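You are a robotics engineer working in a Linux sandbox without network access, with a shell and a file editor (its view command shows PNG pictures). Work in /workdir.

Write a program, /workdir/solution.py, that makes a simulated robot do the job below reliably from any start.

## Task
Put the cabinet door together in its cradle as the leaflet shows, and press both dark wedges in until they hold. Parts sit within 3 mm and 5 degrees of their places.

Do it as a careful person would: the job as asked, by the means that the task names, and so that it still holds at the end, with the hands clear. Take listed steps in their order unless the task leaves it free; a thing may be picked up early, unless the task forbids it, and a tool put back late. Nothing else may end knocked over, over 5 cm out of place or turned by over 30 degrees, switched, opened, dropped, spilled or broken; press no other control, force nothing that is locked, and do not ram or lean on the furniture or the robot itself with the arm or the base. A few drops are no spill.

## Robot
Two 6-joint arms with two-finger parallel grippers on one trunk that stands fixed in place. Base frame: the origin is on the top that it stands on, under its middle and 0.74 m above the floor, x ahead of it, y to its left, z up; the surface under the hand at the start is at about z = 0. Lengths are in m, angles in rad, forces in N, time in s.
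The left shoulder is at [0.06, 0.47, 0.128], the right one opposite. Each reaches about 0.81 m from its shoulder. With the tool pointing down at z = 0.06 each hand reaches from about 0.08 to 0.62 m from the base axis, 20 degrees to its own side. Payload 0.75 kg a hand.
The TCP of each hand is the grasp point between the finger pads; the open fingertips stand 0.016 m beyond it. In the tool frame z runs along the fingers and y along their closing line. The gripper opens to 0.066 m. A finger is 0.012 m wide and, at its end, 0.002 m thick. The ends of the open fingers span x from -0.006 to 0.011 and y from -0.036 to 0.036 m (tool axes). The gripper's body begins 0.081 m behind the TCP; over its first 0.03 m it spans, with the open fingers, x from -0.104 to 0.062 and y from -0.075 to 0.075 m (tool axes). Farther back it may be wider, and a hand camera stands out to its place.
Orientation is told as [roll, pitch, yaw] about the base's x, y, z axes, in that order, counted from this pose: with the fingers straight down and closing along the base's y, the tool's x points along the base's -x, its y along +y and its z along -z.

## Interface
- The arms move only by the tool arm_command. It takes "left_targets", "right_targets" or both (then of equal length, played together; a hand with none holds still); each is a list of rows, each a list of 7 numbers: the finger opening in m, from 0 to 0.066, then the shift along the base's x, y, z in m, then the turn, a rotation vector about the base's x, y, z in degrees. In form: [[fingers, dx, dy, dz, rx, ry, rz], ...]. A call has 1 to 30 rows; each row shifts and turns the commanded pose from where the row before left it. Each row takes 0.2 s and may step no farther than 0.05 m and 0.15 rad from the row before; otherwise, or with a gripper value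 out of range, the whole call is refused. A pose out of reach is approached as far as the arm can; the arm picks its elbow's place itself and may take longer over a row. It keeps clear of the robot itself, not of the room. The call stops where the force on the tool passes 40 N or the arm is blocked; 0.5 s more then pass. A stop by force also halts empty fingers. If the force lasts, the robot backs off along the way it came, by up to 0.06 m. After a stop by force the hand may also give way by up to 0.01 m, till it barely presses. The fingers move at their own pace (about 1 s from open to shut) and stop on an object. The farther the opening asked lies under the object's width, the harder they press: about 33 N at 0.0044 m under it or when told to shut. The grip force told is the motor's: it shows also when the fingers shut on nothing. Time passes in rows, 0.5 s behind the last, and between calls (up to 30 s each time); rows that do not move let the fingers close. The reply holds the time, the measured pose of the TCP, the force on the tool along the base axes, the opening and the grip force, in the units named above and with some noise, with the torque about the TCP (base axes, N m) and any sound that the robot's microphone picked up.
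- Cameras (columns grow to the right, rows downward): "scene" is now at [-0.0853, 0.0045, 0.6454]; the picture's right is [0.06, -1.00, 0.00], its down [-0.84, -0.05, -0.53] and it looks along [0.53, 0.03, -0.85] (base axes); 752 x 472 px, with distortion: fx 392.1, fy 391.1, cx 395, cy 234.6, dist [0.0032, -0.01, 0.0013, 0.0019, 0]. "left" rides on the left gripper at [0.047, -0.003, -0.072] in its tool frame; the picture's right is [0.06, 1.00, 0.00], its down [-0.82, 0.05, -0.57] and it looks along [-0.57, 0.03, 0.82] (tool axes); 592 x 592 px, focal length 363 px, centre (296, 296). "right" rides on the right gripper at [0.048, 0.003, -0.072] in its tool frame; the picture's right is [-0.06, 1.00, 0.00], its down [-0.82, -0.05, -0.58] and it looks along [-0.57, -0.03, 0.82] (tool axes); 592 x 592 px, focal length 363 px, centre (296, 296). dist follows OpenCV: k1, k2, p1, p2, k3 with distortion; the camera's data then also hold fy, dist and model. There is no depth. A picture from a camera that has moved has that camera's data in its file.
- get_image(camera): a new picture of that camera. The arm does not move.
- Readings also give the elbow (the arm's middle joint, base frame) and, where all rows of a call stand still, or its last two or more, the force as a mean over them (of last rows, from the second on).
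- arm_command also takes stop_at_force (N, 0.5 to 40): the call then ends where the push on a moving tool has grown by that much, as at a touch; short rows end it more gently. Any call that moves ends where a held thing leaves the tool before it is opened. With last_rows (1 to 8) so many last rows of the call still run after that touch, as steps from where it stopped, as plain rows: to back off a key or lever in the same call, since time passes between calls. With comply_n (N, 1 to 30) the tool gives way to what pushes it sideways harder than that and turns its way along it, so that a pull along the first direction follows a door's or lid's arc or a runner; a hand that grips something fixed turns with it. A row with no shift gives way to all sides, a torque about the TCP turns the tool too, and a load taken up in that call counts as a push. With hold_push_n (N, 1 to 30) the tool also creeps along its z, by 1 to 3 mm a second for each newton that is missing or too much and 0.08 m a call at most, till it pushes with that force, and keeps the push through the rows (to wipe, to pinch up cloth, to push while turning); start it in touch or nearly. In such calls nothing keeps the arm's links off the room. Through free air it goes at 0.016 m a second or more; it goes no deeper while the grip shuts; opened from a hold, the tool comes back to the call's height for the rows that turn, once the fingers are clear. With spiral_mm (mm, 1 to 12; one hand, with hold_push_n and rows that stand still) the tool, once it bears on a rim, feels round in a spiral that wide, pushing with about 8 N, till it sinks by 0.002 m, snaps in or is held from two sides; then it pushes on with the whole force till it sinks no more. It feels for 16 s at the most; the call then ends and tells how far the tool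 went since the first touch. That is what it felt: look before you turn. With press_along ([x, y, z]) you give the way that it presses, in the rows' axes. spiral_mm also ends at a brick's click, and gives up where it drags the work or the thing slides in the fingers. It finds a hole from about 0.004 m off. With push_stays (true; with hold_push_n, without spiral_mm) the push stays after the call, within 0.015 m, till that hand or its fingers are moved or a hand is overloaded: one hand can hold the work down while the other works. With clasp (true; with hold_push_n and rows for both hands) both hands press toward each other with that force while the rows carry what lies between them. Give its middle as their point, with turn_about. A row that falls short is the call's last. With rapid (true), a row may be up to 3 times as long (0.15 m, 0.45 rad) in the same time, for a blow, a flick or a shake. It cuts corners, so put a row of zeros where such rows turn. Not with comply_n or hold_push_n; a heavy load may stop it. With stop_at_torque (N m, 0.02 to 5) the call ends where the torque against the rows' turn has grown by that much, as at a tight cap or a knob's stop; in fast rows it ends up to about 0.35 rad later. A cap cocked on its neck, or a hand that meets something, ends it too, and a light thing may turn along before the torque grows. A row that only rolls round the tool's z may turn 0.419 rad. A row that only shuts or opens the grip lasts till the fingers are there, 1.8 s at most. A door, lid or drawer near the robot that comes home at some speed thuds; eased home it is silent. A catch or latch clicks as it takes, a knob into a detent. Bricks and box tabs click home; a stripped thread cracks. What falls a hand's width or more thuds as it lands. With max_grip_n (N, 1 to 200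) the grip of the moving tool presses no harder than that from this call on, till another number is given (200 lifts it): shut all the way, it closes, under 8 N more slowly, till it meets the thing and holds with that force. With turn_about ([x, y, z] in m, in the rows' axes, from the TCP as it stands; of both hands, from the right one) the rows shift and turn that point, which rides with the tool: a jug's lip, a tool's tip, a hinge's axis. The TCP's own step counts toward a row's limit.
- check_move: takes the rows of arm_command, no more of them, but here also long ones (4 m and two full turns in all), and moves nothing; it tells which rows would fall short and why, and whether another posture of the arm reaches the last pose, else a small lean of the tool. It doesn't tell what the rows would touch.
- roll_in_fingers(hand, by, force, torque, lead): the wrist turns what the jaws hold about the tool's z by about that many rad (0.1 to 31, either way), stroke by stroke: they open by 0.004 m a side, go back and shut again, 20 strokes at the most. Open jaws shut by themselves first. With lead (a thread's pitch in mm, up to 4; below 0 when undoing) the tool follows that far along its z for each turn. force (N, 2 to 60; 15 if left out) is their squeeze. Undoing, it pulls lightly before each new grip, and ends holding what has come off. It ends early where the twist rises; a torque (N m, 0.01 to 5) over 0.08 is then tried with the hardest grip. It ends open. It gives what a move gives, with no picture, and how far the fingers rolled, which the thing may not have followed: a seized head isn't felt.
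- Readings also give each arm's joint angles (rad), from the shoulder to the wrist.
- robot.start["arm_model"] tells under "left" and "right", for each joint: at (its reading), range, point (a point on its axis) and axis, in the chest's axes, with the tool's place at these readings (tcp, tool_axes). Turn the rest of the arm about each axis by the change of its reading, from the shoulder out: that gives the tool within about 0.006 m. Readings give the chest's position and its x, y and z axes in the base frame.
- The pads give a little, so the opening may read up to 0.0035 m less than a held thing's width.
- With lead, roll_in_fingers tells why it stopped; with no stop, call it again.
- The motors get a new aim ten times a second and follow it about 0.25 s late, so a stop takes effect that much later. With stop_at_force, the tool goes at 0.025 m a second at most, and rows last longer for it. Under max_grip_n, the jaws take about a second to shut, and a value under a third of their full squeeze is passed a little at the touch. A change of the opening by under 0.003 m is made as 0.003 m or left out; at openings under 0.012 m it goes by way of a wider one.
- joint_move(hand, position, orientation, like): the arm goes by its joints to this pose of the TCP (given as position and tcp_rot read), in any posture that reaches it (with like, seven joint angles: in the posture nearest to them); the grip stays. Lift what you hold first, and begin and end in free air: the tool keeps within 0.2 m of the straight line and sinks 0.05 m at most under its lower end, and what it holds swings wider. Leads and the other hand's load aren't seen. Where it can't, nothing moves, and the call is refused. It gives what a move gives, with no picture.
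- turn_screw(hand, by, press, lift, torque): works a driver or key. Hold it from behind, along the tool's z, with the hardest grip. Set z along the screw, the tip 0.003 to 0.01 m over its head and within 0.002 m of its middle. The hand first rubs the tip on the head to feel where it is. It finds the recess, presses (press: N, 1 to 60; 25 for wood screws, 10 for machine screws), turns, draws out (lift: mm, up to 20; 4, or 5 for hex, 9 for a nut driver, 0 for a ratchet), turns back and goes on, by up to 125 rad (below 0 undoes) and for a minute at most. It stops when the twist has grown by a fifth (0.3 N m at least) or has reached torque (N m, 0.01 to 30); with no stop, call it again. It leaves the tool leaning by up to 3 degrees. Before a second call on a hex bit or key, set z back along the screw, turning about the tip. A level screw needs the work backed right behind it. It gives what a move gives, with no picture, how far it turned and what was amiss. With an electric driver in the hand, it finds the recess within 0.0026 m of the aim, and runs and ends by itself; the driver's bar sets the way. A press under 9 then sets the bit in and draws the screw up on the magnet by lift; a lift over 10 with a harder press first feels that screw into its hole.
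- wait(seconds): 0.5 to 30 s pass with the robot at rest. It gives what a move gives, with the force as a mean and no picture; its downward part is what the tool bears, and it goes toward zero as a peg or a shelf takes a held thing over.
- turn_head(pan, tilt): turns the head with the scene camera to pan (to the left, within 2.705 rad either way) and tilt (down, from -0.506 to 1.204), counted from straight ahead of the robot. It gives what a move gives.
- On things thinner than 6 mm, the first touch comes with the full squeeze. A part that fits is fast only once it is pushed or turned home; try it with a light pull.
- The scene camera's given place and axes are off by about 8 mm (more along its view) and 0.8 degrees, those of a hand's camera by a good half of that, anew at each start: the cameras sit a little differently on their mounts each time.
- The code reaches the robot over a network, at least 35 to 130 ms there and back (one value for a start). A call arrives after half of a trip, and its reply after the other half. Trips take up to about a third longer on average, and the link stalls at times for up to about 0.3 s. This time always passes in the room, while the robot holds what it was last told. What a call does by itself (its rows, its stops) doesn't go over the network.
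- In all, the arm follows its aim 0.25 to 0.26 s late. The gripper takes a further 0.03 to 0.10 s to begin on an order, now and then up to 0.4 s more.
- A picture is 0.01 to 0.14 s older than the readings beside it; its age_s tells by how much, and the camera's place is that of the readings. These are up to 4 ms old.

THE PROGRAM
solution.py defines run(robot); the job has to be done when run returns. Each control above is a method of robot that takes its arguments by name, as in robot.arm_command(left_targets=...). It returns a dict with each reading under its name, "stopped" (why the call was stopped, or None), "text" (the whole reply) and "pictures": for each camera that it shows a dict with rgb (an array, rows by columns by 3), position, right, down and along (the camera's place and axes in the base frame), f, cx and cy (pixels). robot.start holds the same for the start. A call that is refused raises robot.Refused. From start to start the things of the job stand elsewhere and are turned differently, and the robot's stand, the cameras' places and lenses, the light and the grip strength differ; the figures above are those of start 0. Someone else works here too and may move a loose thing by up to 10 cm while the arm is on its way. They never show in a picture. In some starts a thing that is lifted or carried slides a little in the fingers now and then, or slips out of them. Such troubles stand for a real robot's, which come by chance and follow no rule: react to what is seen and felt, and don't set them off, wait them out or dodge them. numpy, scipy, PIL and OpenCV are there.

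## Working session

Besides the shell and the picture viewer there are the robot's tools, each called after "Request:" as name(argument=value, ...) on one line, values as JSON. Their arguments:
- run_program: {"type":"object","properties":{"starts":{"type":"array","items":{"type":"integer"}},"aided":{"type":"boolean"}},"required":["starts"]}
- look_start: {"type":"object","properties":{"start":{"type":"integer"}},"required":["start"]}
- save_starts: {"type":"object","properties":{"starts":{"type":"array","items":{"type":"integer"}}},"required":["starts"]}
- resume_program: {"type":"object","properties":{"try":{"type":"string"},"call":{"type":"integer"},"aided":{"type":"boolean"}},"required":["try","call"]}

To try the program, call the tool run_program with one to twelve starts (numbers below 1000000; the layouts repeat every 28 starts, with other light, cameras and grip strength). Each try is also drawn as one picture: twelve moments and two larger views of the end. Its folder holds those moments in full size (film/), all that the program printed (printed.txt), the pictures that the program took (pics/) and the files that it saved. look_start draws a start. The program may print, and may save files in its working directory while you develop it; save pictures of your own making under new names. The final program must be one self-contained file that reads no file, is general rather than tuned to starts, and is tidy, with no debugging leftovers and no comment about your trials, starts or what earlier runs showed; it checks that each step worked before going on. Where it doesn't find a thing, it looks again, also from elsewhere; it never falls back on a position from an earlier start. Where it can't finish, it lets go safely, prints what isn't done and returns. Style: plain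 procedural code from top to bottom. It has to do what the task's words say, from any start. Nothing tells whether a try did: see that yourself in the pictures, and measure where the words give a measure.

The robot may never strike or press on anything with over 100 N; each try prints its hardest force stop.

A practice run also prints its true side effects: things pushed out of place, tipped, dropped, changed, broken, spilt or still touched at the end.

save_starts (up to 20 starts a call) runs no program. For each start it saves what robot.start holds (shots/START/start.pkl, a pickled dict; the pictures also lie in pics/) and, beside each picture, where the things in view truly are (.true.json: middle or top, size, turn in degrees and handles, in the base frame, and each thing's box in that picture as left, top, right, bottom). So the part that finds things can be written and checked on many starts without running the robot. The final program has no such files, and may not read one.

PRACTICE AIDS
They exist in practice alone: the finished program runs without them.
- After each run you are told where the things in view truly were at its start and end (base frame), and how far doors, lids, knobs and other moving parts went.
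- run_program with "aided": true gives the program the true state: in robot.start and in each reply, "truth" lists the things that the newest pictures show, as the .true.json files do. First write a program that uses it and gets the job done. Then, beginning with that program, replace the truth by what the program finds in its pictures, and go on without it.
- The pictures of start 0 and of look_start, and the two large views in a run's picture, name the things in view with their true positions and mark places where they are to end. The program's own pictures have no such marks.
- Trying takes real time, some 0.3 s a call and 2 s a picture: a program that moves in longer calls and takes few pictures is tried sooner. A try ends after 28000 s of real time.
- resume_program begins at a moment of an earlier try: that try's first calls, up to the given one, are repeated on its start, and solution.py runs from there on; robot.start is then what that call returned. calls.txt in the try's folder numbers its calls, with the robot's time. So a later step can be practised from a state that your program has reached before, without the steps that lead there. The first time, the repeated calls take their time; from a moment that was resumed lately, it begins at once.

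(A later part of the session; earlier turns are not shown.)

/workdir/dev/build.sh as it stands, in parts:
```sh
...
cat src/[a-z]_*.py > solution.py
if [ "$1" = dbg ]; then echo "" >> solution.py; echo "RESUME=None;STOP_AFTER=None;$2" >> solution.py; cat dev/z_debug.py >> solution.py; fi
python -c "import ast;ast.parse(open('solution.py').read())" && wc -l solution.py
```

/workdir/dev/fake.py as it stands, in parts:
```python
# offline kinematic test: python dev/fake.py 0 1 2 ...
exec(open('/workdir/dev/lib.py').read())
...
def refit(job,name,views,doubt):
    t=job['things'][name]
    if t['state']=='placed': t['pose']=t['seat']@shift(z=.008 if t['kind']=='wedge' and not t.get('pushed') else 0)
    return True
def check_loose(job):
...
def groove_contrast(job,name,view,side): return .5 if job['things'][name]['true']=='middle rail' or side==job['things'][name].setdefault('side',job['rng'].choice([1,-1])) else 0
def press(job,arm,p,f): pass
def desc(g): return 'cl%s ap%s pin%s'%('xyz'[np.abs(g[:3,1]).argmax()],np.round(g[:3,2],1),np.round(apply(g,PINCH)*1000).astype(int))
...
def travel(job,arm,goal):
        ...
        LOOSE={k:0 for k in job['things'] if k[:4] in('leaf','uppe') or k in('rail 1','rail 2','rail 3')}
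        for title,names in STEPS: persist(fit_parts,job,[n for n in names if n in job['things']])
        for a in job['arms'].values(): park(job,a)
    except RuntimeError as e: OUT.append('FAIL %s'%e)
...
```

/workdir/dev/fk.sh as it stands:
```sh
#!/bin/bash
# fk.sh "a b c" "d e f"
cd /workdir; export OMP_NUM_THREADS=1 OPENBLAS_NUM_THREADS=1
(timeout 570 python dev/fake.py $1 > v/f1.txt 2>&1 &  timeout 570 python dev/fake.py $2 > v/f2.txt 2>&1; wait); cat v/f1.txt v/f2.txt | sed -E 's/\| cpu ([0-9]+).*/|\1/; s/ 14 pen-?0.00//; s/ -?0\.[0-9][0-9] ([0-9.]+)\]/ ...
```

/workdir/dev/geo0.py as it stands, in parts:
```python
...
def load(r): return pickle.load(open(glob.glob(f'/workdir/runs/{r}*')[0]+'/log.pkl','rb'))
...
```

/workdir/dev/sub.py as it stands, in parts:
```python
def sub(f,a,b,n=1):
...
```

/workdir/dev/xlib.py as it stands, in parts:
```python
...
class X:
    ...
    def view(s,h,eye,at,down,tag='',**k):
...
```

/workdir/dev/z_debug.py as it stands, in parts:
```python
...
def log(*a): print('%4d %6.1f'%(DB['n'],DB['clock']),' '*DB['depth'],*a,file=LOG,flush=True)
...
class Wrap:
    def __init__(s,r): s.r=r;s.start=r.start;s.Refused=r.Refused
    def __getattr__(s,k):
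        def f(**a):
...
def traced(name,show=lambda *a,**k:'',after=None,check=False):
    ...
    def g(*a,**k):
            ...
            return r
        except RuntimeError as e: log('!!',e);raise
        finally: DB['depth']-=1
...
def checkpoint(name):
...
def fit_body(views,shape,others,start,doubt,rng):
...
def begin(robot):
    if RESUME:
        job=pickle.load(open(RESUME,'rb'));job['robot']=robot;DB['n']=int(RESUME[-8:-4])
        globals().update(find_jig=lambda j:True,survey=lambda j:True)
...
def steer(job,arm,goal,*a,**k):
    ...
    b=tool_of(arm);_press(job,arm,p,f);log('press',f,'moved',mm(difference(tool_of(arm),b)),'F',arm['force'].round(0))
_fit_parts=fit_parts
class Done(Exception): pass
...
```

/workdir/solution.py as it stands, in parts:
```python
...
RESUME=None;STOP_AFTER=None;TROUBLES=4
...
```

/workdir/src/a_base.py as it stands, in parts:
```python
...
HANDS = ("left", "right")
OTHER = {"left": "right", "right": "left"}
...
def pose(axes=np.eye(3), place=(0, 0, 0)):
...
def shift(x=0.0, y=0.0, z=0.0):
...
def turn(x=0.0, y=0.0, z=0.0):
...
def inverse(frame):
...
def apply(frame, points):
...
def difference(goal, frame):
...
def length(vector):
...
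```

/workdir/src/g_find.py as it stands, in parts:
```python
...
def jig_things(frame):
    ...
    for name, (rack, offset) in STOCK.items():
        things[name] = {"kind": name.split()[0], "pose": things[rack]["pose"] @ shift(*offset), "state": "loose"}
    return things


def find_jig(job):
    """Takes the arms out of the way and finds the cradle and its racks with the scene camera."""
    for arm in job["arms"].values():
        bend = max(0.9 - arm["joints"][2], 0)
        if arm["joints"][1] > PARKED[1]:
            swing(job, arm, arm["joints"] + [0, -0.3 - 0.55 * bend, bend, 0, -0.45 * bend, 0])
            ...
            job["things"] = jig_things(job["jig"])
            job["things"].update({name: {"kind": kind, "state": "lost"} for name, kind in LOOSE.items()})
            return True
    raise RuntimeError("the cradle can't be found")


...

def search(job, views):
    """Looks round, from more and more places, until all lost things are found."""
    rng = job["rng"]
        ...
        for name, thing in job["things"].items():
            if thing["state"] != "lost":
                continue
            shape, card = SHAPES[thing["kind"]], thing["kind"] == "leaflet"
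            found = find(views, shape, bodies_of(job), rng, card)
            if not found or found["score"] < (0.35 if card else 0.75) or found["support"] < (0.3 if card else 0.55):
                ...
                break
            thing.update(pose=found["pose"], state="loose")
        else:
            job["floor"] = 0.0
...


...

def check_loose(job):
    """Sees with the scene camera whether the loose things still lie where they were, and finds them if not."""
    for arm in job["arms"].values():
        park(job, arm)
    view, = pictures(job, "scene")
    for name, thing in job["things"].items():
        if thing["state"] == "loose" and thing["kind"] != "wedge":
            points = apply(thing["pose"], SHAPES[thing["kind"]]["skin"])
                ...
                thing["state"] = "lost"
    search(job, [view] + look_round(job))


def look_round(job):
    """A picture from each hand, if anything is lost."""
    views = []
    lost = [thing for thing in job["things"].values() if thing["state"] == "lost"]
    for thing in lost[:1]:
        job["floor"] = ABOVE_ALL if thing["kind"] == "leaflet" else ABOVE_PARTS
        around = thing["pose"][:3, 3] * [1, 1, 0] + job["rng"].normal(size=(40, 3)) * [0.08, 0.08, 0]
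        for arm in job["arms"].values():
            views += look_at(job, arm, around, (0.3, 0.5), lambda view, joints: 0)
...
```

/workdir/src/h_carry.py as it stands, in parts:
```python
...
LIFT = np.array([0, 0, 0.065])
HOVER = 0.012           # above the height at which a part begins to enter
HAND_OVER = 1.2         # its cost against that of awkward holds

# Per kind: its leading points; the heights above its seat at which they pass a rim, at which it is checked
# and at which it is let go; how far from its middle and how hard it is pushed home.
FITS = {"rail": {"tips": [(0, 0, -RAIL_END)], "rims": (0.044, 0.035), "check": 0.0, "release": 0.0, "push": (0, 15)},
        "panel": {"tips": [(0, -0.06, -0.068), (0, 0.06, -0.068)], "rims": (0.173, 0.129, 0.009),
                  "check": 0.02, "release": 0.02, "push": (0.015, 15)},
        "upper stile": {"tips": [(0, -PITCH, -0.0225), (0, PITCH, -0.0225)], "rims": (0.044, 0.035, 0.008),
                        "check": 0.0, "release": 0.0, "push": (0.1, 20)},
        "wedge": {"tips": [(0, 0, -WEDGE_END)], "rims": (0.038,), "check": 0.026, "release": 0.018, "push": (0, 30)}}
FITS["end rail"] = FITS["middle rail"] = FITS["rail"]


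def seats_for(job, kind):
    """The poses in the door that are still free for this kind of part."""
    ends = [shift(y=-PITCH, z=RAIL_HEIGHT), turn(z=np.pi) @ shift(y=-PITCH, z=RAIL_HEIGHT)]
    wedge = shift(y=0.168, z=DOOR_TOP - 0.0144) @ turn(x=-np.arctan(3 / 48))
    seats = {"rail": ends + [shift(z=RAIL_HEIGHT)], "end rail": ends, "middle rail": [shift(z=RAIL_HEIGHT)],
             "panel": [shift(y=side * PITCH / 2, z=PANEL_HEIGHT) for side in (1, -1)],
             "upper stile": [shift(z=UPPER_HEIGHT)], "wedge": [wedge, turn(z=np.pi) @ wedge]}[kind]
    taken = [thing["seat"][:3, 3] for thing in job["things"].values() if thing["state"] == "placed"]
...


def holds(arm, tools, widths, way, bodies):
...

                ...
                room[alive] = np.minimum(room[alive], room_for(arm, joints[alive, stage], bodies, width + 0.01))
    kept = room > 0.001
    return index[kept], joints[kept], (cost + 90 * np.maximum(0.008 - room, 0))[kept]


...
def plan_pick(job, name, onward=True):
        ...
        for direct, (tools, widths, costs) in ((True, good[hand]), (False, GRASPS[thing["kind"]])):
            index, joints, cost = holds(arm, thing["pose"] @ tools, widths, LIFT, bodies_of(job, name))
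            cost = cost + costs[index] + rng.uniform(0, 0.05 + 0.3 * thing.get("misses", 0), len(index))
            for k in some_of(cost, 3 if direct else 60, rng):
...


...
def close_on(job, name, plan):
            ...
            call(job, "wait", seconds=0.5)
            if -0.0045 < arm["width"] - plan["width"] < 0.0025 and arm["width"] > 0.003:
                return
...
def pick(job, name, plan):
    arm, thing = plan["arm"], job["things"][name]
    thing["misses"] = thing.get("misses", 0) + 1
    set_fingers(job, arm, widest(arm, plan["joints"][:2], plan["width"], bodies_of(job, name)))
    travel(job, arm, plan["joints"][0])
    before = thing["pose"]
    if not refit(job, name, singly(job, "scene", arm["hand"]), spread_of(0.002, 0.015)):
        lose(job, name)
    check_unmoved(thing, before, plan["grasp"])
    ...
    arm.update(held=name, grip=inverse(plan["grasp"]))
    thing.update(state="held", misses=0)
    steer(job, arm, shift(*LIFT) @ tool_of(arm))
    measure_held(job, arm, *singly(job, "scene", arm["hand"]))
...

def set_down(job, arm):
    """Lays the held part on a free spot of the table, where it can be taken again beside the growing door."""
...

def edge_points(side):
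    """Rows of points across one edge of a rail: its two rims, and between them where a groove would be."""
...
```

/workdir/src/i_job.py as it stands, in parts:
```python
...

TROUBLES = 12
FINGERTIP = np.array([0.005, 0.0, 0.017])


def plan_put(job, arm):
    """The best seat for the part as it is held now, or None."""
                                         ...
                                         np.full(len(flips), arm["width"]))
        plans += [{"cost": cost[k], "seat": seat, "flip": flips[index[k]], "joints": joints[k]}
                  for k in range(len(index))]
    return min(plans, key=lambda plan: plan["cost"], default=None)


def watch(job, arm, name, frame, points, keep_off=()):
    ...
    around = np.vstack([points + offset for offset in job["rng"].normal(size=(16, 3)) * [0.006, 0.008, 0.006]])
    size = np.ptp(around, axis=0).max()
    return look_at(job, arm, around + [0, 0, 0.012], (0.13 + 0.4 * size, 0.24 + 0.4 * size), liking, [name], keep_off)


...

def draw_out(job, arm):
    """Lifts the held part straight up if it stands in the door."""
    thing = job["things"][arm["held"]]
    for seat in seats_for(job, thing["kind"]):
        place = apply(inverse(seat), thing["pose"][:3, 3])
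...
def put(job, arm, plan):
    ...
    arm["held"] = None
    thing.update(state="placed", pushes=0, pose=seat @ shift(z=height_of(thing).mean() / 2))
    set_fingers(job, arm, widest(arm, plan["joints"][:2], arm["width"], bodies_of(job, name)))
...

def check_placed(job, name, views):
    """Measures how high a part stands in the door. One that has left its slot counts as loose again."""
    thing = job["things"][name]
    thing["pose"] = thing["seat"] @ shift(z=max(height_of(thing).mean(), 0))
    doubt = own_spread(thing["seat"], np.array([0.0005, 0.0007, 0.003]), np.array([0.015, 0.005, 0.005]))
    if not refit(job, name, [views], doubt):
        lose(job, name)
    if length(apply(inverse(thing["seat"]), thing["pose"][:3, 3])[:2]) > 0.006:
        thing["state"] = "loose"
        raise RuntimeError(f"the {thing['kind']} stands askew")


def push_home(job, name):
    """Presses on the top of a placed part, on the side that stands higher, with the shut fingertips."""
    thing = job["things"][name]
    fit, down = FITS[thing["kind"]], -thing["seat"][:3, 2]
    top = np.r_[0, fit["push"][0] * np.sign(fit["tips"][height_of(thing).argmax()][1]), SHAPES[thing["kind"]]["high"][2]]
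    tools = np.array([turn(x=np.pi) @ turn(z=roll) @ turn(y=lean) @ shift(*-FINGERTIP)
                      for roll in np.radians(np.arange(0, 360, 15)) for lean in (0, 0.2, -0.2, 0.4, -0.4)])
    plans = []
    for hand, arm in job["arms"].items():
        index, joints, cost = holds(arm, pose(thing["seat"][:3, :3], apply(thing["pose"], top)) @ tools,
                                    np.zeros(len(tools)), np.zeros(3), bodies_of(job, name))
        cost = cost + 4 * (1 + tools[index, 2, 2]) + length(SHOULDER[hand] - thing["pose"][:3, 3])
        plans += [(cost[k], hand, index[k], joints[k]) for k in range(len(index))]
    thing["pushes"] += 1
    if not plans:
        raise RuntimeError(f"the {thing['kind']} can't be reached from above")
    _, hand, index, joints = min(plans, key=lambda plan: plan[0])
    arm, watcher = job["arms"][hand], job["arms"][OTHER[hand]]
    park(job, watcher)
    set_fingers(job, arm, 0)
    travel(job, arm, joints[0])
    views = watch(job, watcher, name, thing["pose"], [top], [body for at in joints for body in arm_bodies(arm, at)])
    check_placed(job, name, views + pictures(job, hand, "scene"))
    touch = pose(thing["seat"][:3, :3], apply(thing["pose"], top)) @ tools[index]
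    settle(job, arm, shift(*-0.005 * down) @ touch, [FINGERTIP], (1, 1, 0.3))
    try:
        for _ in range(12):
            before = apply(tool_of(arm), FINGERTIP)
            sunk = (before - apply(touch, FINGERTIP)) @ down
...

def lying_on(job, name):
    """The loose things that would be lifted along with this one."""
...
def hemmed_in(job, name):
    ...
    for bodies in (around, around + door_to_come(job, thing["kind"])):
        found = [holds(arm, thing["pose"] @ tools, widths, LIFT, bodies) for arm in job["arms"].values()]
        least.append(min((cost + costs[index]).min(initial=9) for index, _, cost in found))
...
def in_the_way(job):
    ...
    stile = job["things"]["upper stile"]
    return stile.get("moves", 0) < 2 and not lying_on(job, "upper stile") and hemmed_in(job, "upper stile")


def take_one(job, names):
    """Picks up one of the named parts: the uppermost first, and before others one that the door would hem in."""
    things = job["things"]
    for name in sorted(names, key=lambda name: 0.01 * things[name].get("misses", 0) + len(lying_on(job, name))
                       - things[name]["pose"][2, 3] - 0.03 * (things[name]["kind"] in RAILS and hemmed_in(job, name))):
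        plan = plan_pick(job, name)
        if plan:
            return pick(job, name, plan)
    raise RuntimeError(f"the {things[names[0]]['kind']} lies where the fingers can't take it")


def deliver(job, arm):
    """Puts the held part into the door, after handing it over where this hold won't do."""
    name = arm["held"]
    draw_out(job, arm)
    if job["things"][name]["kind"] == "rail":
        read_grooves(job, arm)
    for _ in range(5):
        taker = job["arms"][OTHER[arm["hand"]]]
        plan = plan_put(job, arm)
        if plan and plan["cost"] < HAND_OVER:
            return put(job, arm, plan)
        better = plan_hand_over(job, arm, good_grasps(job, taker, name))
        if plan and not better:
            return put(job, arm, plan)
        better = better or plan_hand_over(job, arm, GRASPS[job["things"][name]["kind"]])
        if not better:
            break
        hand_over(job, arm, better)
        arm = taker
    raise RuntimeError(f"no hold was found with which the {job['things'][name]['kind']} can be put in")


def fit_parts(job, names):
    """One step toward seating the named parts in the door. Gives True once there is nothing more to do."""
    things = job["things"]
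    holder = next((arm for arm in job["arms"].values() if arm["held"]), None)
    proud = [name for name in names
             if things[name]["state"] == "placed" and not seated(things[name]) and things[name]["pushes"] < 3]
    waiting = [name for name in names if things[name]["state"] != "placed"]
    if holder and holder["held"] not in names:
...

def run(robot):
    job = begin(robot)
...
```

```bash
cd /workdir; python - <<'E'
exec(open('dev/sub.py').read())
# ---------------- g_find
sub('src/g_find.py','''            if thing["state"] != "lost":
                continue
            shape, card = SHAPES[thing["kind"]], thing["kind"] == "leaflet"
''','''            if thing["state"] != "lost" or recall(job, name, views):
                continue
            kind = LOOSE.get(name, thing["kind"])
            shape, card = SHAPES[kind], kind == "leaflet"
''')
sub('src/g_find.py','''            thing.update(pose=found["pose"], state="loose")
''','''            thing.update(kind=kind, pose=found["pose"], state="loose", misses=0)
''')
sub('src/g_find.py','''def search(job, views):
''','''def in_slot(thing):
    """Whether the part stands in the slot that it was meant for."""
    if "seat" not in thing:
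        return False
    change = difference(inverse(thing["seat"]) @ thing["pose"], pose())
    return length(change[:2]) < 0.006 and change[2] < FITS[thing["kind"]]["rims"][0] - 0.002 and length(change[3:]) < 0.25


def recall(job, name, views):
    """Looks for a lost thing in the slot that it was meant for and where it last stood. Gives True if it is there."""
    thing = job["things"][name]
    shape, others = SHAPES[thing["kind"]], bodies_of(job, name)
    guesses = [thing["pose"]] if "pose" in thing else []
    if "seat" in thing and any(np.allclose(seat, thing["seat"]) for seat in seats_for(job, thing["kind"])):
        guesses = [thing["seat"] @ shift(z=height) for height in (0, *FITS[thing["kind"]]["rims"])] + guesses
    for guess in guesses:
        chosen = clearest([view for view in views if view.get("fitted")], (shape, guess), others, 3)
        found = {"pose": guess, "support": 0}
        for doubt in (spread_of(0.004, 0.03), spread_of(0.001, 0.01)) if chosen else ():
            found = fit_body(chosen, shape, others, found["pose"], doubt, job["rng"])
        if found["support"] > 0.6:
            thing["pose"] = found["pose"]
            thing["state"] = "placed" if in_slot(thing) else "loose"
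            return True
    return False


def search(job, views):
''')
sub('src/g_find.py','''whether the loose things still lie where they were''','''whether the things still are where they were''')
sub('src/g_find.py','''        if thing["state"] == "loose" and thing["kind"] != "wedge":''','''        if thing["state"] in ("loose", "placed") and thing["kind"] != "wedge":''')
sub('src/g_find.py','''    search(job, [view] + look_round(job))''','''    search(job, [view] + look_round(job))''')
sub('src/g_find.py','''"pose": things[rack]["pose"] @ shift(*offset), "state": "loose"}
    return things''','''"pose": things[rack]["pose"] @ shift(*offset), "state": "loose"}
    return things''')
sub('src/g_find.py','''            job["things"].update({name: {"kind": kind, "state": "lost"} for name, kind in LOOSE.items()})
''','''            job["things"].update({name: {"kind": kind, "state": "lost"} for name, kind in LOOSE.items()})
            for thing in job["things"].values():
                thing.update(misses=0, moves=0, pushes=0, puts=0, fast=False)
''')
sub('src/g_find.py','''        for arm in job["arms"].values():
            views += look_at(job, arm, around, (0.3, 0.5), lambda view, joints: 0)
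''','''        if thing["kind"] == "wedge" and not thing.get("fell"):
            around = skin_of(thing) + job["rng"].normal(size=(40, 3)) * 0.01
        for arm in job["arms"].values():
            views += look_at(job, arm, around, (0.25, 0.45), lambda view, joints: 0)
''')
sub('src/g_find.py','''        if thing["kind"] == "wedge" and not thing.get("fell"):
            around = skin_of(thing) + job["rng"].normal(size=(40, 3)) * 0.01
''','''        if thing["kind"] == "wedge":
            around[::2] = skin_of(thing)[::2]
''')
# ---------------- h_carry
s=open('src/h_carry.py').read()
a=s.index('LIFT = ');b=s.index('def seats_for')
s=s[:a]+'''HOVER = 0.012           # above the height at which a part begins to enter
HAND_OVER = 1.2         # its cost against that of awkward holds

# Per kind: its leading points; the heights above its seat at which they pass a rim, at which it is checked
# and at which it is let go; how far it is lifted at first; how far from its middle and how hard it is pushed home.
FITS = {"rail": {"tips": [(0, 0, -RAIL_END)], "rims": (0.044, 0.035),
                 "check": 0.0, "release": 0.0, "lift": 0.065, "push": (0, 15)},
        "panel": {"tips": [(0, -0.06, -0.068), (0, 0.06, -0.068)], "rims": (0.173, 0.129, 0.009),
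                  "check": 0.02, "release": 0.02, "lift": 0.065, "push": (0.015, 15)},
        "upper stile": {"tips": [(0, -PITCH, -0.0225), (0, PITCH, -0.0225)], "rims": (0.044, 0.035, 0.008),
                        "check": 0.0, "release": 0.0, "lift": 0.065, "push": (0.1, 20)},
        "wedge": {"tips": [(0, 0, -WEDGE_END)], "rims": (0.0305,),
                  "check": 0.018, "release": 0.01, "lift": 0.042, "push": (0, 30)}}
FITS["end rail"] = FITS["middle rail"] = FITS["rail"]


def lift_for(thing):
    return np.array([0, 0, FITS[thing["kind"]]["lift"]])


'''+s[b:]
open('src/h_carry.py','w').write(s)
sub('src/h_carry.py','''shift(y=0.168, z=DOOR_TOP - 0.0144) @ turn(x=-np.arctan(3 / 48))''','''shift(y=0.1685, z=DOOR_TOP - 0.0065)''')
sub('src/h_carry.py','''    kept = room > 0.001
    return''','''    for failed in arm["failed"]:
        unlike = ((tools[index] - failed)[:, :3] ** 2).sum(1) @ [2, 2, 2, 1500]
        cost = cost + 0.8 * np.exp(-unlike)
    kept = room > 0.001
    return''')
sub('src/h_carry.py','''widths, LIFT, bodies_of(job, name))
            cost = cost + costs[index] + rng.uniform(0, 0.05 + 0.3 * thing.get("misses", 0), len(index))''','''widths, lift_for(thing), bodies_of(job, name))
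            cost = cost + costs[index] + rng.uniform(0, 0.05, len(index))''')
sub('src/h_carry.py','''            if -0.0045 < arm["width"] - plan["width"] < 0.0025 and''','''            if -0.0045 < arm["width"] - plan["width"] < 0.003 and''')
sub('src/h_carry.py','''    thing["misses"] = thing.get("misses", 0) + 1
''','''    thing["misses"] += 1
    arm["failed"].append(thing["pose"] @ plan["grasp"])
''')
sub('src/h_carry.py','''    if not refit(job, name, singly(job, "scene", arm["hand"]), spread_of(0.002, 0.015)):
        lose''','''    if refit(job, name, singly(job, "scene", arm["hand"]), spread_of(0.002, 0.015)) < 1:
        lose''')
sub('src/h_carry.py','''    thing.update(state="held", misses=0)
    steer(job, arm, shift(*LIFT) @ tool_of(arm))''','''    arm["failed"].pop()
    thing.update(state="held", misses=0)
    steer(job, arm, shift(*lift_for(thing)) @ tool_of(arm))''')
s=open('src/h_carry.py').read()
a=s.index('def set_down');b=s.index('def edge_points')
s=s[:a]+'''def room_round(job, name, frames, margin):
    """For each of these poses of a part, its distance from the other things and the door to come, less the margin."""
    thing = job["things"][name]
    rim = load_balls(SHAPES[thing["kind"]], pose())
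    bodies = bodies_of(job, name) + door_to_come(job, thing["kind"]) + POLE + list(map(base_of, job["arms"].values()))
    return gaps_to(bodies, placed_balls(frames[:, :3, :3], frames[:, :3, 3], rim), rim[:, 3] + margin)


def set_down(job, arm):
    """Lays the held part on a free spot of the table, where it can be taken again beside the growing door.

    Where the hold allows no pose in which the part would rest, it is let go as low as can be.
    """
    name, rng, count = arm["held"], job["rng"], 12000
    thing = job["things"][name]
    shape = SHAPES[thing["kind"]]
    rests = np.array([pose()] if thing["kind"] == "upper stile" else
                     [turn(*way * np.pi / 2) for way in np.vstack([np.eye(3)[:2], -np.eye(3)[:2]])])
    frames = rests[rng.integers(len(rests), size=count)]
    tilted = rng.random(count) < 0.4
    tilts = Rotation.from_rotvec(rng.normal(size=(count, 3)) * 0.4 * tilted[:, None]).as_matrix()
    frames[:, :3, :3] = about(2, rng.uniform(-np.pi, np.pi, count)) @ tilts @ frames[:, :3, :3]
    frames[:, :2, 3] = rng.uniform((0.05, -0.3), (0.55, 0.4), (count, 2))
    frames[:, 2, 3] = -(frames[:, 2, :3] @ np.vstack(shape["solids"]).T).min(1)
    room = room_round(job, name, frames, 0.012)
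    frames, tilted, room = frames[room > 0], tilted[room > 0], room[room > 0]
    index, joints, cost = holds(arm, frames @ inverse(arm["grip"]), np.full(len(frames), arm["width"] + 0.01),
                                lift_for(thing), bodies_of(job, name) + door_to_come(job, thing["kind"]))
    if not len(index):
        raise RuntimeError(f"there is no free spot for the {thing['kind']}")
    cost = (cost - 30 * room[index] + 0.5 * np.abs(joints[:, 1] - arm["joints"]) @ LEVERS
            + tilted[index] * (5 + 50 * frames[index, 2, 3]))
    frame, joints = frames[index[cost.argmin()]], joints[cost.argmin()]
    park(job, job["arms"][OTHER[arm["hand"]]])
    travel(job, arm, joints[-1])
    settle(job, arm, shift(z=0.008) @ frame @ inverse(arm["grip"]), tries=1)
    steer(job, arm, shift(z=-0.003) @ frame @ inverse(arm["grip"]))
    arm["held"] = None
    thing.update(state="loose", pose=frame, moves=thing["moves"] + 1)
    set_fingers(job, arm, widest(arm, joints[:2], arm["width"], bodies_of(job, name)))
    back_off(job, arm)
    if refit(job, name, singly(job, arm["hand"], "scene"), spread_of(0.002, 0.015)) < 1:
        lose(job, name)


'''+s[b:]
s+='''

# ---------------------------------------------------------------- working with the fingertips

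FINGERTIP = np.array([0.005, 0.0, 0.017])


def touches(job, name, spot, way):
    """The ways to set the shut fingertips on this spot of a part, down its z, and to move them along way."""
    tools = spot @ np.array([turn(x=np.pi) @ turn(z=roll) @ turn(y=lean) @ shift(*-FINGERTIP)
                             for roll in np.radians(np.arange(0, 360, 15)) for lean in (0, 0.2, -0.2, 0.4, -0.4)])
    plans = []
    for hand, arm in job["arms"].items():
        index, joints, cost = holds(arm, tools, np.zeros(len(tools)), way, bodies_of(job, name))
        cost = cost + 4 * (1 + tools[index, :3, 2] @ spot[:3, 2]) + length(SHOULDER[hand] - spot[:3, 3])
        plans += [{"cost": cost[k], "arm": arm, "tool": inverse(spot) @ tools[index[k]], "joints": joints[k], "way": way}
                  for k in range(len(index))]
    return plans


def feel_down(job, arm, touch, deepest):
    """Lowers the fingertips in short steps, from just above this tool pose, until they bear on something."""
    settle(job, arm, shift(z=0.005) @ touch, [FINGERTIP], (1, 1, 0.3))
    for _ in range(12):
        before = apply(tool_of(arm), FINGERTIP)[2]
        sunk = apply(touch, FINGERTIP)[2] - before
        steer(job, arm, shift(z=-sunk - 0.005) @ touch)
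        if before - apply(tool_of(arm), FINGERTIP)[2] < 0.001 or sunk > deepest:
            return


def drag(job, name):
    """Draws a lying part along the table with the fingertips, toward more room for the hands."""
    thing = job["things"][name]
    thing["moves"] += 1
    place = thing["pose"][:3, 3]
    depth = cast([(SHAPES[thing["kind"]], thing["pose"])], place + [0, 0, 1], np.array([[0, 0, -1.0]]))[0][0]
    spot = shift(*place + [0, 0, 1 - depth])
    ways = np.array([(far * np.cos(angle), far * np.sin(angle), 0)
                     for angle in np.arange(16) * np.pi / 8 for far in (0.03, 0.06, 0.09)])
    room = np.array([room_round(job, name, np.array([shift(*way * share) @ thing["pose"] for way in ways]), margin)
                     for share, margin in ((0, 0), (0.3, 0), (0.6, 0), (1, 0.02))])
    costs = -60 * room[3] + 4 * np.linalg.norm((place + ways - job["jig"][:3, 3]) * [1, 0.6, 0], axis=1)
    plans = [{**plan, "cost": plan["cost"] + costs[k]} for k in np.argsort(costs)
             if room[1:3, k].min() > min(room[0, k], 0.005) - 0.002 for plan in touches(job, name, spot, ways[k])]
    if not plans:
        raise RuntimeError(f"the {thing['kind']} lies where the fingers can't take it")
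    plan = min(plans, key=lambda plan: plan["cost"])
    arm, touch = plan["arm"], spot @ plan["tool"]
    set_fingers(job, arm, 0)
    travel(job, arm, plan["joints"][0])
    try:
        feel_down(job, arm, touch, 0.006)
        steer(job, arm, shift(*plan["way"]) @ shift(z=-0.003) @ tool_of(arm))
    finally:
        thing["pose"] = shift(*plan["way"]) @ thing["pose"]
        steer(job, arm, shift(z=BACK_OFF) @ tool_of(arm))
    park(job, arm)
    thing.update(state="lost", misses=0)
'''
open('src/h_carry.py','w').write(s)
# ---------------- i_job
sub('src/i_job.py','''TROUBLES = 12
FINGERTIP = np.array([0.005, 0.0, 0.017])


def plan_put''','''def plan_put''')
sub('src/i_job.py','''        plans += [{"cost": cost[k], "seat": seat, "flip": flips[index[k]], "joints": joints[k]}
                  for k in range(len(index))]
    return min(plans, key=lambda plan: plan["cost"], default=None)''','''        plans += [{"cost": cost[k], "seat": seat, "flip": flips[index[k]], "joints": joints[k]}
                  for k in range(len(index))]
    return min(plans, key=lambda plan: plan["cost"] + 3 * length(plan["seat"][:3, 3] - SHOULDER[arm["hand"]])
               * (kind == "wedge"), default=None)''')
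sub('src/i_job.py','''    size = np.ptp(around, axis=0).max()
    return look_at(job, arm, around + [0, 0, 0.012], (0.13 + 0.4 * size, 0.24 + 0.4 * size), liking, [name], keep_off)
''','''    for near in 0.4 * np.ptp(around, axis=0).max() + np.array([0.13, 0.22, 0.33]):
        views = look_at(job, arm, around + [0, 0, 0.012], (near, near + 0.11), liking, [name], keep_off)
        if views:
            break
    return views
''')
sub('src/i_job.py','''        draw_out(job, arm)
    else:
        raise RuntimeError(f"the {thing['kind']} doesn't go in")''','''        draw_out(job, arm)
    else:
        arm["failed"].append(seat @ shift(z=fit["release"]) @ inverse(arm["grip"]))
        raise RuntimeError(f"the {thing['kind']} doesn't go in")''')
sub('src/i_job.py','''    thing.update(state="placed", pushes=0, pose''','''    thing.update(state="placed", pushes=0, puts=thing["puts"] + 1, pose''')
s=open('src/i_job.py').read()
a=s.index('def check_placed');b=s.index('def lying_on')
s=s[:a]+'''def check_placed(job, name, views):
    """Measures how high a part stands in the door. One that has left its slot counts as loose again."""
    thing = job["things"][name]
    thing["pose"] = thing["seat"] @ shift(z=max(height_of(thing).mean(), 0))
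    doubt = own_spread(thing["seat"], np.array([0.0005, 0.0007, 0.003]), np.array([0.015, 0.005, 0.005]))
    if refit(job, name, [[view for view in views if view.get("fitted")]], doubt) < 1:
        lose(job, name)
    if not in_slot(thing):
        thing["state"] = "loose"
        raise RuntimeError(f"the {thing['kind']} stands askew")


def push_home(job, name):
    """Presses on the top of a placed part, on the side that stands higher, with the shut fingertips."""
    thing = job["things"][name]
    fit = FITS[thing["kind"]]
    top = np.r_[0, fit["push"][0] * np.sign(fit["tips"][height_of(thing).argmax()][1]), SHAPES[thing["kind"]]["high"][2]]
    thing["pushes"] += 1
    plans = touches(job, name, pose(thing["seat"][:3, :3], apply(thing["pose"], top)), np.zeros(3))
    if not plans:
        raise RuntimeError(f"the {thing['kind']} can't be reached from above")
    plan = min(plans, key=lambda plan: plan["cost"])
    arm, watcher = plan["arm"], job["arms"][OTHER[plan["arm"]["hand"]]]
    park(job, watcher)
    set_fingers(job, arm, 0)
    travel(job, arm, plan["joints"][0])
    views = watch(job, watcher, name, thing["pose"], [top], [body for at in plan["joints"] for body in arm_bodies(arm, at)])
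    check_placed(job, name, views + pictures(job, arm["hand"], "scene"))
    touch, snaps = pose(thing["seat"][:3, :3], apply(thing["pose"], top)) @ plan["tool"], job["snaps"]
    try:
        feel_down(job, arm, touch, height_of(thing).max() + 0.003)
        for share in (0.5, 0.8, 1, 1, 0.9 + 0.1 * thing["pushes"], 0.3):
            press(job, arm, FINGERTIP, np.array([0, 0, -fit["push"][1] * share]))
    finally:
        thing["fast"] |= job["snaps"] > snaps
        steer(job, arm, shift(z=BACK_OFF) @ touch)
    thing["pose"] = shift(z=-height_of(thing).mean() / 2) @ thing["pose"]
    check_placed(job, name, pictures(job, *HANDS, "scene"))


def seated(thing):
    """Whether the part is down in its seat, and a wedge also has snapped fast."""
    if thing["state"] != "placed" or thing["kind"] == "wedge":
        return thing["state"] == "placed" and thing["fast"] and height_of(thing).max() < 0.0035
    return height_of(thing).mean() < 0.0025 and height_of(thing).max() < 0.0035


# ---------------------------------------------------------------- the job

STEPS = [["rail 1", "rail 2", "rail 3"], ["panel 1", "panel 2"], ["upper stile"], ["wedge 1", "wedge 2"]]
TROUBLES = 30


'''+s[b:]
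s=s.replace('widths, LIFT, bodies)','widths, lift_for(thing), bodies)').replace('stile.get("moves", 0)','stile["moves"]')
a=s.index('def take_one')
s=s[:a]+'''def take_one(job, names):
    """Picks up one of the named parts: the uppermost first, and before others one that the door would hem in."""
    things = job["things"]
    order = sorted(names, key=lambda name: 0.01 * things[name]["misses"] + len(lying_on(job, name))
                   - things[name]["pose"][2, 3] - 0.03 * (things[name]["kind"] in RAILS and hemmed_in(job, name)))
    for name in order:
        lying = things[name]["pose"][2, 3] < 0.025
        plan = not (lying and things[name]["misses"] > 2) and plan_pick(job, name)
        if plan:
            return pick(job, name, plan)
    drag(job, order[0])


def deliver(job, arm):
    """Puts the held part into the door, after handing it over where this hold won't do."""
    name = arm["held"]
    draw_out(job, arm)
    if job["things"][name]["kind"] == "rail":
        read_grooves(job, arm)
    for _ in range(5):
        taker = job["arms"][OTHER[arm["hand"]]]
        plan = plan_put(job, arm)
        if plan and plan["cost"] < HAND_OVER:
            return put(job, arm, plan)
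        better = plan_hand_over(job, arm, good_grasps(job, taker, name))
        if plan and not better:
            return put(job, arm, plan)
        better = better or plan_hand_over(job, arm, GRASPS[job["things"][name]["kind"]])
        if not better:
            break
        hand_over(job, arm, better)
        arm = taker
    set_down(job, arm)
    raise RuntimeError(f"no hold was found with which the {job['things'][name]['kind']} can be put in")


def plan_relay(job, name, waiting):
    """How to take a wedge on from its slot to the other one, where the next wedge would be hard to bring."""
    thing = job["things"][name]
    if thing["kind"] != "wedge" or thing["pushes"] or thing["puts"] > 3 or not waiting:
        return None
    onward, direct = plan_pick(job, name), plan_pick(job, waiting[0])
    return onward if onward and (not direct or onward["cost"] + 0.4 < direct["cost"]) else None


def unfinished(thing):
    """Whether there is still something to be tried with this part."""
    tried_all = thing["state"] == "placed" and thing["pushes"] >= 3 and (thing["puts"] >= 3 or thing["fast"])
    return not seated(thing) and not tried_all


def build_door(job):
    """Does the next thing toward the finished door. Gives True once there is nothing more to do."""
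    things = job["things"]
    holder = next((arm for arm in job["arms"].values() if arm["held"]), None)
    if not holder and any(thing["state"] == "lost" for thing in things.values()):
        check_loose(job)
    step = next((names for names in STEPS if any(unfinished(things[name]) for name in names)), [])
    proud = [name for name in step if things[name]["state"] == "placed" and unfinished(things[name])]
    waiting = [name for name in step if things[name]["state"] != "placed"]
    if holder and holder["held"] not in step:
        set_down(job, holder)
    elif holder:
        deliver(job, holder)
    elif proud and things[proud[0]]["pushes"] >= 3:
        things[proud[0]]["state"] = "loose"
    elif proud:
        relay = plan_relay(job, proud[0], waiting)
        if relay:
            park(job, job["arms"][OTHER[relay["arm"]["hand"]]])
            pick(job, proud[0], relay)
        else:
            push_home(job, proud[0])
    elif waiting:
        if check_loose(job):
            return False
        aside = things["upper stile"]["state"] == "loose" and "upper stile" not in step and in_the_way(job)
        plan = aside and plan_pick(job, "upper stile", onward=False)
        if plan:
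            pick(job, "upper stile", plan)
        else:
            take_one(job, waiting)
    return not (holder or step) and not check_loose(job)


def clear_hands(job):
    for arm in job["arms"].values():
        if arm["held"]:
            draw_out(job, arm)
            set_down(job, arm)
    for arm in job["arms"].values():
        park(job, arm)
    return True


def persist(job, step, most):
    """Repeats a step until it tells that its work is done, and begins it anew after a trouble."""
    for _ in range(most):
        try:
            for arm in job["arms"].values():
                if not arm["held"] and arm["opening"] == 0 and arm["width"] > 0.003:
                    set_fingers(job, arm, arm["width"] + 0.012)
            if step(job):
                return True
        except RuntimeError as trouble:
            print(f"Trouble: {trouble}.")
    return False


def run(robot):
    job = begin(robot)
    if persist(job, find_jig, 3) and persist(job, survey, 3):
        persist(job, build_door, ROUNDS)
    clear = persist(job, clear_hands, 5)
    missing = [name for names in STEPS for name in names if name not in job["things"] or not seated(job["things"][name])]
    print(f"Not done: {', '.join(missing)}." if missing else "The door is together and both wedges hold.")
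    if not clear:
        print("Not done: taking the hands clear.")
'''
s=s.replace('TROUBLES = 30\n','ROUNDS = 70             # of work on the door, of which about 22 are needed if nothing goes wrong\n')
open('src/i_job.py','w').write(s)
sub('src/g_find.py','''still are where they were, and finds them if not."""''','''still are where they were. If not, finds them and gives True."""''')
sub('src/g_find.py','''    search(job, [view] + look_round(job))
''','''    lost = [thing for thing in job["things"].values() if thing["state"] == "lost"]
    if lost:
        search(job, [view] + look_round(job, lost[0]))
    return bool(lost)
''')
s=open('src/g_find.py').read()
s=s[:s.index('def look_round')]+'''def look_round(job, thing):
    """A picture from each hand of the place round a lost thing."""
    job["floor"] = ABOVE_ALL if thing["kind"] == "leaflet" else ABOVE_PARTS
    around = thing["pose"][:3, 3] * [1, 1, 0] + job["rng"].normal(size=(40, 3)) * [0.08, 0.08, 0]
    if thing["kind"] == "wedge":
        around[::2] = skin_of(thing)[::2]
    views = []
    for arm in job["arms"].values():
        views += look_at(job, arm, around, (0.25, 0.45), lambda view, joints: 0)
        park(job, arm)
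    return views


'''
open('src/g_find.py','w').write(s)
# ---------------- dev
sub('dev/fake.py',"t['pose']=t['seat']@shift(z=.008 if t['kind']=='wedge' and not t.get('pushed') else 0)\n    return True","t['pose']=t['seat']@shift(z=.001)\n    return 1")
sub('dev/fake.py',"def check_loose(job):\n","def check_loose(job):\n    for t in job['things'].values():\n        if t['state']=='lost': t['state']='loose'\n")
sub('dev/fake.py',"def press(job,arm,p,f): pass","def press(job,arm,p,f): job['snaps']+=1\n_drag=drag\ndef drag(job,n):\n    job['robot'].next_width=0;b=job['things'][n]['pose'][:3,3];_drag(job,n);OUT.append('{drag %s}'%(job['things'][n]['pose'][:3,3]-b).round(2))")
sub('dev/fake.py',"        for title,names in STEPS: persist(fit_parts,job,[n for n in names if n in job['things']])\n        for a in job['arms'].values(): park(job,a)","        for t in job['things'].values(): t.update(misses=0,moves=0,pushes=0,puts=0,fast=False)\n        ALL=globals().setdefault('ALL',STEPS);STEPS=[[n for n in s if n in job['things']] for s in ALL]\n        if not persist(job,build_door,26): OUT.append('FAIL')")
s=open('dev/z_debug.py').read()
a=s.index('_fit_parts=');b=s.index('def run(robot)')
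s=s[:a]+'''_build=build_door
class Done(Exception): pass
def build_door(job):
    checkpoint('fit')
    if STOP_AFTER and seated(job['things'][STOP_AFTER]): raise Done
    try: return _build(job)
    except RuntimeError as e:
        DB['troubles']=DB.get('troubles',0)+1;log('TROUBLE',e)
        if DB['troubles']>TROUBLES: print('stop:',e);raise Done
        raise
traced('recall',lambda job,n,v:n,lambda r,job,n,v:r and job['things'][n]['state'])
traced('drag',lambda job,n:n)
def drop_now(job):
    arm=[a for a in job['arms'].values() if a['held']][0];log('TEST DROP');arm['opening']=.066
    try: send(job,arm,[arm['aim']])
    except RuntimeError: pass
    n=arm['held']
    if n: arm['held']=None;job['things'][n]['state']='lost'
    raise RuntimeError('test drop')
_pick=pick
def pick(job,name,plan):
    _pick(job,name,plan)
    if name in DROP:
        DROP.remove(name);arm=plan['arm'];d=np.array([-.1,.12 if 'panel' in name else .08,.03]) if 'wedge' in name or 'panel' in name else np.array([0,0,.05])
        steer(job,arm,shift(*d)@tool_of(arm)@turn(x=.3));drop_now(job)
'''+s[b:]
s=s.replace("print(' '*0)","").replace("    def __getattr__","    def __getattr__")
s=s.replace("log('!!',e);raise","raise")
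s=s.replace("job=pickle.load(open(RESUME,'rb'));","job=pickle.load(open(RESUME,'rb'));job.setdefault('snaps',0);[a.setdefault('failed',[]) for a in job['arms'].values()];[t.setdefault(k,0) for t in job['things'].values() for k in('misses','moves','pushes','puts','fast')];")
open('dev/z_debug.py','w').write(s)
sub('dev/build.sh','RESUME=None;','RESUME=None;TROUBLES=8;DROP=[];')
E
dev/build.sh dbg; dev/fk.sh "1 27 20 25 6" "14 22 17 11 7"
```

```text
2307 solution.py
1 [0.315 0.03 ] L(0.5) <12 R> [end 0.0] L(0.4) [mid 0.1] L(0.5) <19 R> <27 L> [end 0.0] R(0.5) [pan 0.2] v14 R(1.7) <13 L> [pan 0.0] v4 R(0.1) [upp 0.0] R(0.3) [wed 0.0] v6 L(1.0) [wed 0.0] v4 R(0.3) [wed 0.0] v6 |44
27 [0.315 0.03 ] L(0.1) <22 R> [end 0.0] L(0.5) <18 R> [end 0.0] {drag [0.06 0.02 0.  ]} L(0.5) [mid 0.1] R(0.5) [pan 0.2] v14 R(1.7) <13 L> [pan 0.0] v4 L(0.0) [upp 0.0] R(0.3) [wed 0.0] v6 L(1.0) [wed 0.0] v4 R(0.3) [wed 0.0] v6 |41
20 [0.265 0.03 ] L(0.0) {down upper stile [0.17 0.02]} R(0.5) [end 0.1] L(0.4) [mid 0.1] L(0.5) <6 R> <12 L> [end 0.0] R(0.3) [pan 0.0] v6 R(1.7) <13 L> [pan 0.0] v4 L(0.0) [upp 0.0] R(0.3) [wed 0.0] v6 R(1.2) [wed 0.3] v6 |36
25 [0.315 0.03 ] L(0.5) <12 R> [end 0.0] L(0.5) [mid 0.1] L(0.5) [end 0.1] R(0.5) [pan 0.2] v14 R(1.7) <16 L> [pan 0.0] v4 L(0.0) [upp 0.0] R(0.3) [wed 0.0] v6 L(1.0) [wed 0.0] v4 R(0.3) [wed 0.0] v6 |35
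6 [ 0.265 -0.02 ] L(0.4) <12 R> [end 0.0] L(0.4) [mid 0.1] L(0.5) <18 R> [end 0.3] R(0.3) [pan 0.0] v6 R(1.7) <13 L> [pan 0.0] v4 R(0.0) [upp 0.0] R(0.3) [wed 0.0] v4 R(0.7) [wed 0.0] v4 |29
14 [ 0.315 -0.07 ] L(0.5) [end 0.1] L(1.0) [mid 0.1] R(0.8) <18 L> <12 R> [end 0.0] R(0.2) [pan 0.1] v10 R(2.0) <15 L> [pan 0.4] v16 R(0.0) [upp 0.0] R(0.3) [wed 0.0] v4 R(0.4) [wed 0.0] v4 |30
22 [ 0.315 -0.071] L(0.0) [end 0.0] L(1.0) <32 R> [end 0.0] L(0.5) [mid 0.1] R(0.3) [pan 0.1] v10 R(2.1) <15 L> [pan 0.4] v16 R(0.0) [upp 0.0] R(0.3) [wed 0.0] v6 R(0.4) [wed 0.0] v4 |37
17 [ 0.315 -0.07 ] R(0.0) {down upper stile [ 0.46 -0.2   0.02]} R(0.4) [end 0.1] L(0.5) [mid 0.1] L(1.7) <12 R> [end 0.0] R(0.2) [pan 0.1] v10 R(2.0) <15 L> [pan 0.4] v16 R(0.0) [upp 0.0] R(0.3) [wed 0.0] v4 R(0.4) [wed 0.0] v4 |42
11 [0.315 0.03 ] L(0.5) <12 R> [end 0.0] L(0.5) [mid 0.1] L(0.5) [end 0.1] R(0.5) [pan 0.2] v14 R(1.7) <13 L> [pan 0.0] v4 L(0.0) [upp 0.0] R(0.3) [wed 0.0] v6 L(0.9) [wed 0.0] v4 R(0.3) [wed 0.0] v6 |34
7 [ 0.215 -0.02 ] L(0.6) [end 0.1] L(0.9) [mid 0.1] L(1.8) <22 R> [end 0.0] R(0.3) [pan 0.1] v10 R(1.8) <12 L> [pan 0.1] v4 L(1.0) [upp 0.0] R(0.3) [wed 0.0] v4 R(0.8) [wed 0.0] v4 |24
```

Request:
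run_program(starts=[29,20,27,34])

```text
start 29: the program ran to its end; ended at 1085 s after 967 calls; force stops 0; side effects: none; picture: runs/015_start29/film.png
truly, at the start (base frame, m): upper stile middle [0.483, -0.077, 0.023], turned 104.0 degrees; end rail middle [0.159, 0.121, 0.01], turned 34.0 degrees; middle rail middle [0.33, 0.458, 0.01], turned 66.0 degrees; end rail middle [0.477, 0.244, 0.01], turned 161.0 degrees; raised panel middle [0.334, -0.3, 0.074], turned -90.0 degrees; raised panel middle [0.398, -0.3, 0.074], turned -90.0 degrees; dark wedge middle [0.25, -0.258, 0.028], turned -90.0 degrees; dark wedge middle [0.25, -0.302, 0.028], turned -90.0 degrees; lower stile middle [0.315, 0.03, 0.035], turned -90.0 degrees; door leaflet middle [0.675, 0.024, 0.133], turned -85.0 degrees
truly, at the end (base frame, m): upper stile middle [0.315, 0.03, 0.2], turned 90.0 degrees; end rail middle [0.315, -0.12, 0.117], turned 90.0 degrees; middle rail middle [0.315, 0.03, 0.117], turned 90.0 degrees; end rail middle [0.315, 0.18, 0.117], turned -90.0 degrees; raised panel middle [0.315, -0.045, 0.116], turned -90.0 degrees; raised panel middle [0.315, 0.105, 0.116], turned -90.0 degrees; dark wedge middle [0.205, -0.263, 0.005], turned -126.0 degrees; dark wedge middle [0.315, 0.199, 0.216], turned 90.0 degrees
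Trouble: the wedge slipped out of the hand.
Trouble: a move was stopped: stopped (right hand): the held thing left the tool; the commanded pose is now the measured one.
Trouble: the wedge lies where the fingers can't take it.
Trouble: the wedge lies where the fingers can't take it.
Trouble: the wedge lies where the fingers can't take it.
Trouble: the wedge lies where the fingers can't take it.
Trouble: the wedge lies where the fingers can't take it.
Trouble: the wedge lies where the fingers can't take it.
stop: the wedge lies where the fingers can't take it
calls 960 clock 1085 real 1532 cpu 164

start 20: the program ran to its end; ended at 942 s after 880 calls; force stops 0; side effects: none; picture: runs/015_start20/film.png
truly, at the start (base frame, m): upper stile middle [0.192, 0.03, 0.023], turned -90.0 degrees; end rail middle [0.093, 0.079, 0.01], turned 3.0 degrees; middle rail middle [0.295, 0.456, 0.01], turned 58.0 degrees; end rail middle [0.403, 0.191, 0.01], turned -29.0 degrees; raised panel middle [0.284, -0.3, 0.074], turned -90.0 degrees; raised panel middle [0.348, -0.3, 0.074], turned -90.0 degrees; dark wedge middle [0.2, -0.258, 0.028], turned -90.0 degrees; dark wedge middle [0.2, -0.302, 0.028], turned -90.0 degrees; lower stile middle [0.265, 0.03, 0.035], turned -90.0 degrees; door leaflet middle [0.627, -0.058, 0.133], turned -86.0 degrees
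truly, at the end (base frame, m): upper stile middle [0.265, 0.03, 0.2], turned 90.0 degrees; end rail middle [0.265, -0.12, 0.117], turned 90.0 degrees; middle rail middle [0.265, 0.03, 0.117], turned 90.0 degrees; end rail middle [0.265, 0.18, 0.117], turned -90.0 degrees; raised panel middle [0.265, -0.046, 0.116], turned -90.0 degrees; raised panel middle [0.265, 0.104, 0.116], turned 90.0 degrees; dark wedge middle [0.265, 0.199, 0.216], turned 90.0 degrees; dark wedge middle [0.265, -0.139, 0.216], turned 92.0 degrees
The door is together and both wedges hold.
calls 872 clock 942 real 1338 cpu 118

start 27: the program ran to its end; ended at 875 s after 839 calls; force stops 0; side effects: none; picture: runs/015_start27/film.png
truly, at the start (base frame, m): upper stile middle [0.195, 0.052, 0.023], turned -101.0 degrees; end rail middle [0.388, 0.105, 0.038], turned 97.0 degrees; middle rail middle [0.382, 0.041, 0.01], turned 4.0 degrees; end rail middle [0.486, 0.194, 0.01], turned 19.0 degrees; raised panel middle [0.334, -0.3, 0.074], turned -90.0 degrees; raised panel middle [0.398, -0.3, 0.074], turned -90.0 degrees; dark wedge middle [0.25, -0.258, 0.028], turned -90.0 degrees; dark wedge middle [0.25, -0.302, 0.028], turned -90.0 degrees; lower stile middle [0.315, 0.03, 0.035], turned -90.0 degrees; door leaflet middle [0.674, 0.095, 0.133], turned -91.0 degrees
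truly, at the end (base frame, m): upper stile middle [0.315, 0.03, 0.2], turned 90.0 degrees; end rail middle [0.315, 0.18, 0.117], turned -90.0 degrees; middle rail middle [0.315, 0.03, 0.117], turned 90.0 degrees; end rail middle [0.315, -0.12, 0.117], turned 90.0 degrees; raised panel middle [0.315, -0.045, 0.116], turned -90.0 degrees; raised panel middle [0.315, 0.105, 0.116], turned 90.0 degrees; dark wedge middle [0.315, 0.199, 0.216], turned 90.0 degrees; dark wedge middle [0.315, -0.139, 0.216], turned -89.0 degrees
The door is together and both wedges hold.
calls 830 clock 875 real 1221 cpu 114

start 34: the program ran to its end; ended at 940 s after 821 calls; force stops 0; side effects: none; picture: runs/015_start34/film.png
truly, at the start (base frame, m): upper stile middle [0.164, -0.016, 0.023], turned -86.0 degrees; end rail middle [0.446, 0.212, 0.01], turned 148.0 degrees; middle rail middle [0.279, 0.386, 0.01], turned 71.0 degrees; end rail middle [0.419, 0.056, 0.01], turned -50.0 degrees; raised panel middle [0.284, -0.35, 0.074], turned -90.0 degrees; raised panel middle [0.348, -0.35, 0.074], turned -90.0 degrees; dark wedge middle [0.2, -0.308, 0.028], turned -90.0 degrees; dark wedge middle [0.2, -0.352, 0.028], turned -90.0 degrees; lower stile middle [0.265, -0.02, 0.035], turned -90.0 degrees; door leaflet middle [0.645, -0.035, 0.133], turned -90.0 degrees
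truly, at the end (base frame, m): upper stile middle [0.265, -0.019, 0.2], turned -90.0 degrees; end rail middle [0.265, -0.169, 0.117], turned 90.0 degrees; middle rail middle [0.265, -0.02, 0.117], turned 90.0 degrees; end rail middle [0.265, 0.131, 0.117], turned -90.0 degrees; raised panel middle [0.265, -0.095, 0.116], turned -90.0 degrees; raised panel middle [0.265, 0.055, 0.116], turned 90.0 degrees; dark wedge middle [0.265, -0.189, 0.216], turned -89.0 degrees; dark wedge middle [0.265, 0.15, 0.216], turned 91.0 degrees
The door is together and both wedges hold.
calls 817 clock 940 real 1312 cpu 111
```

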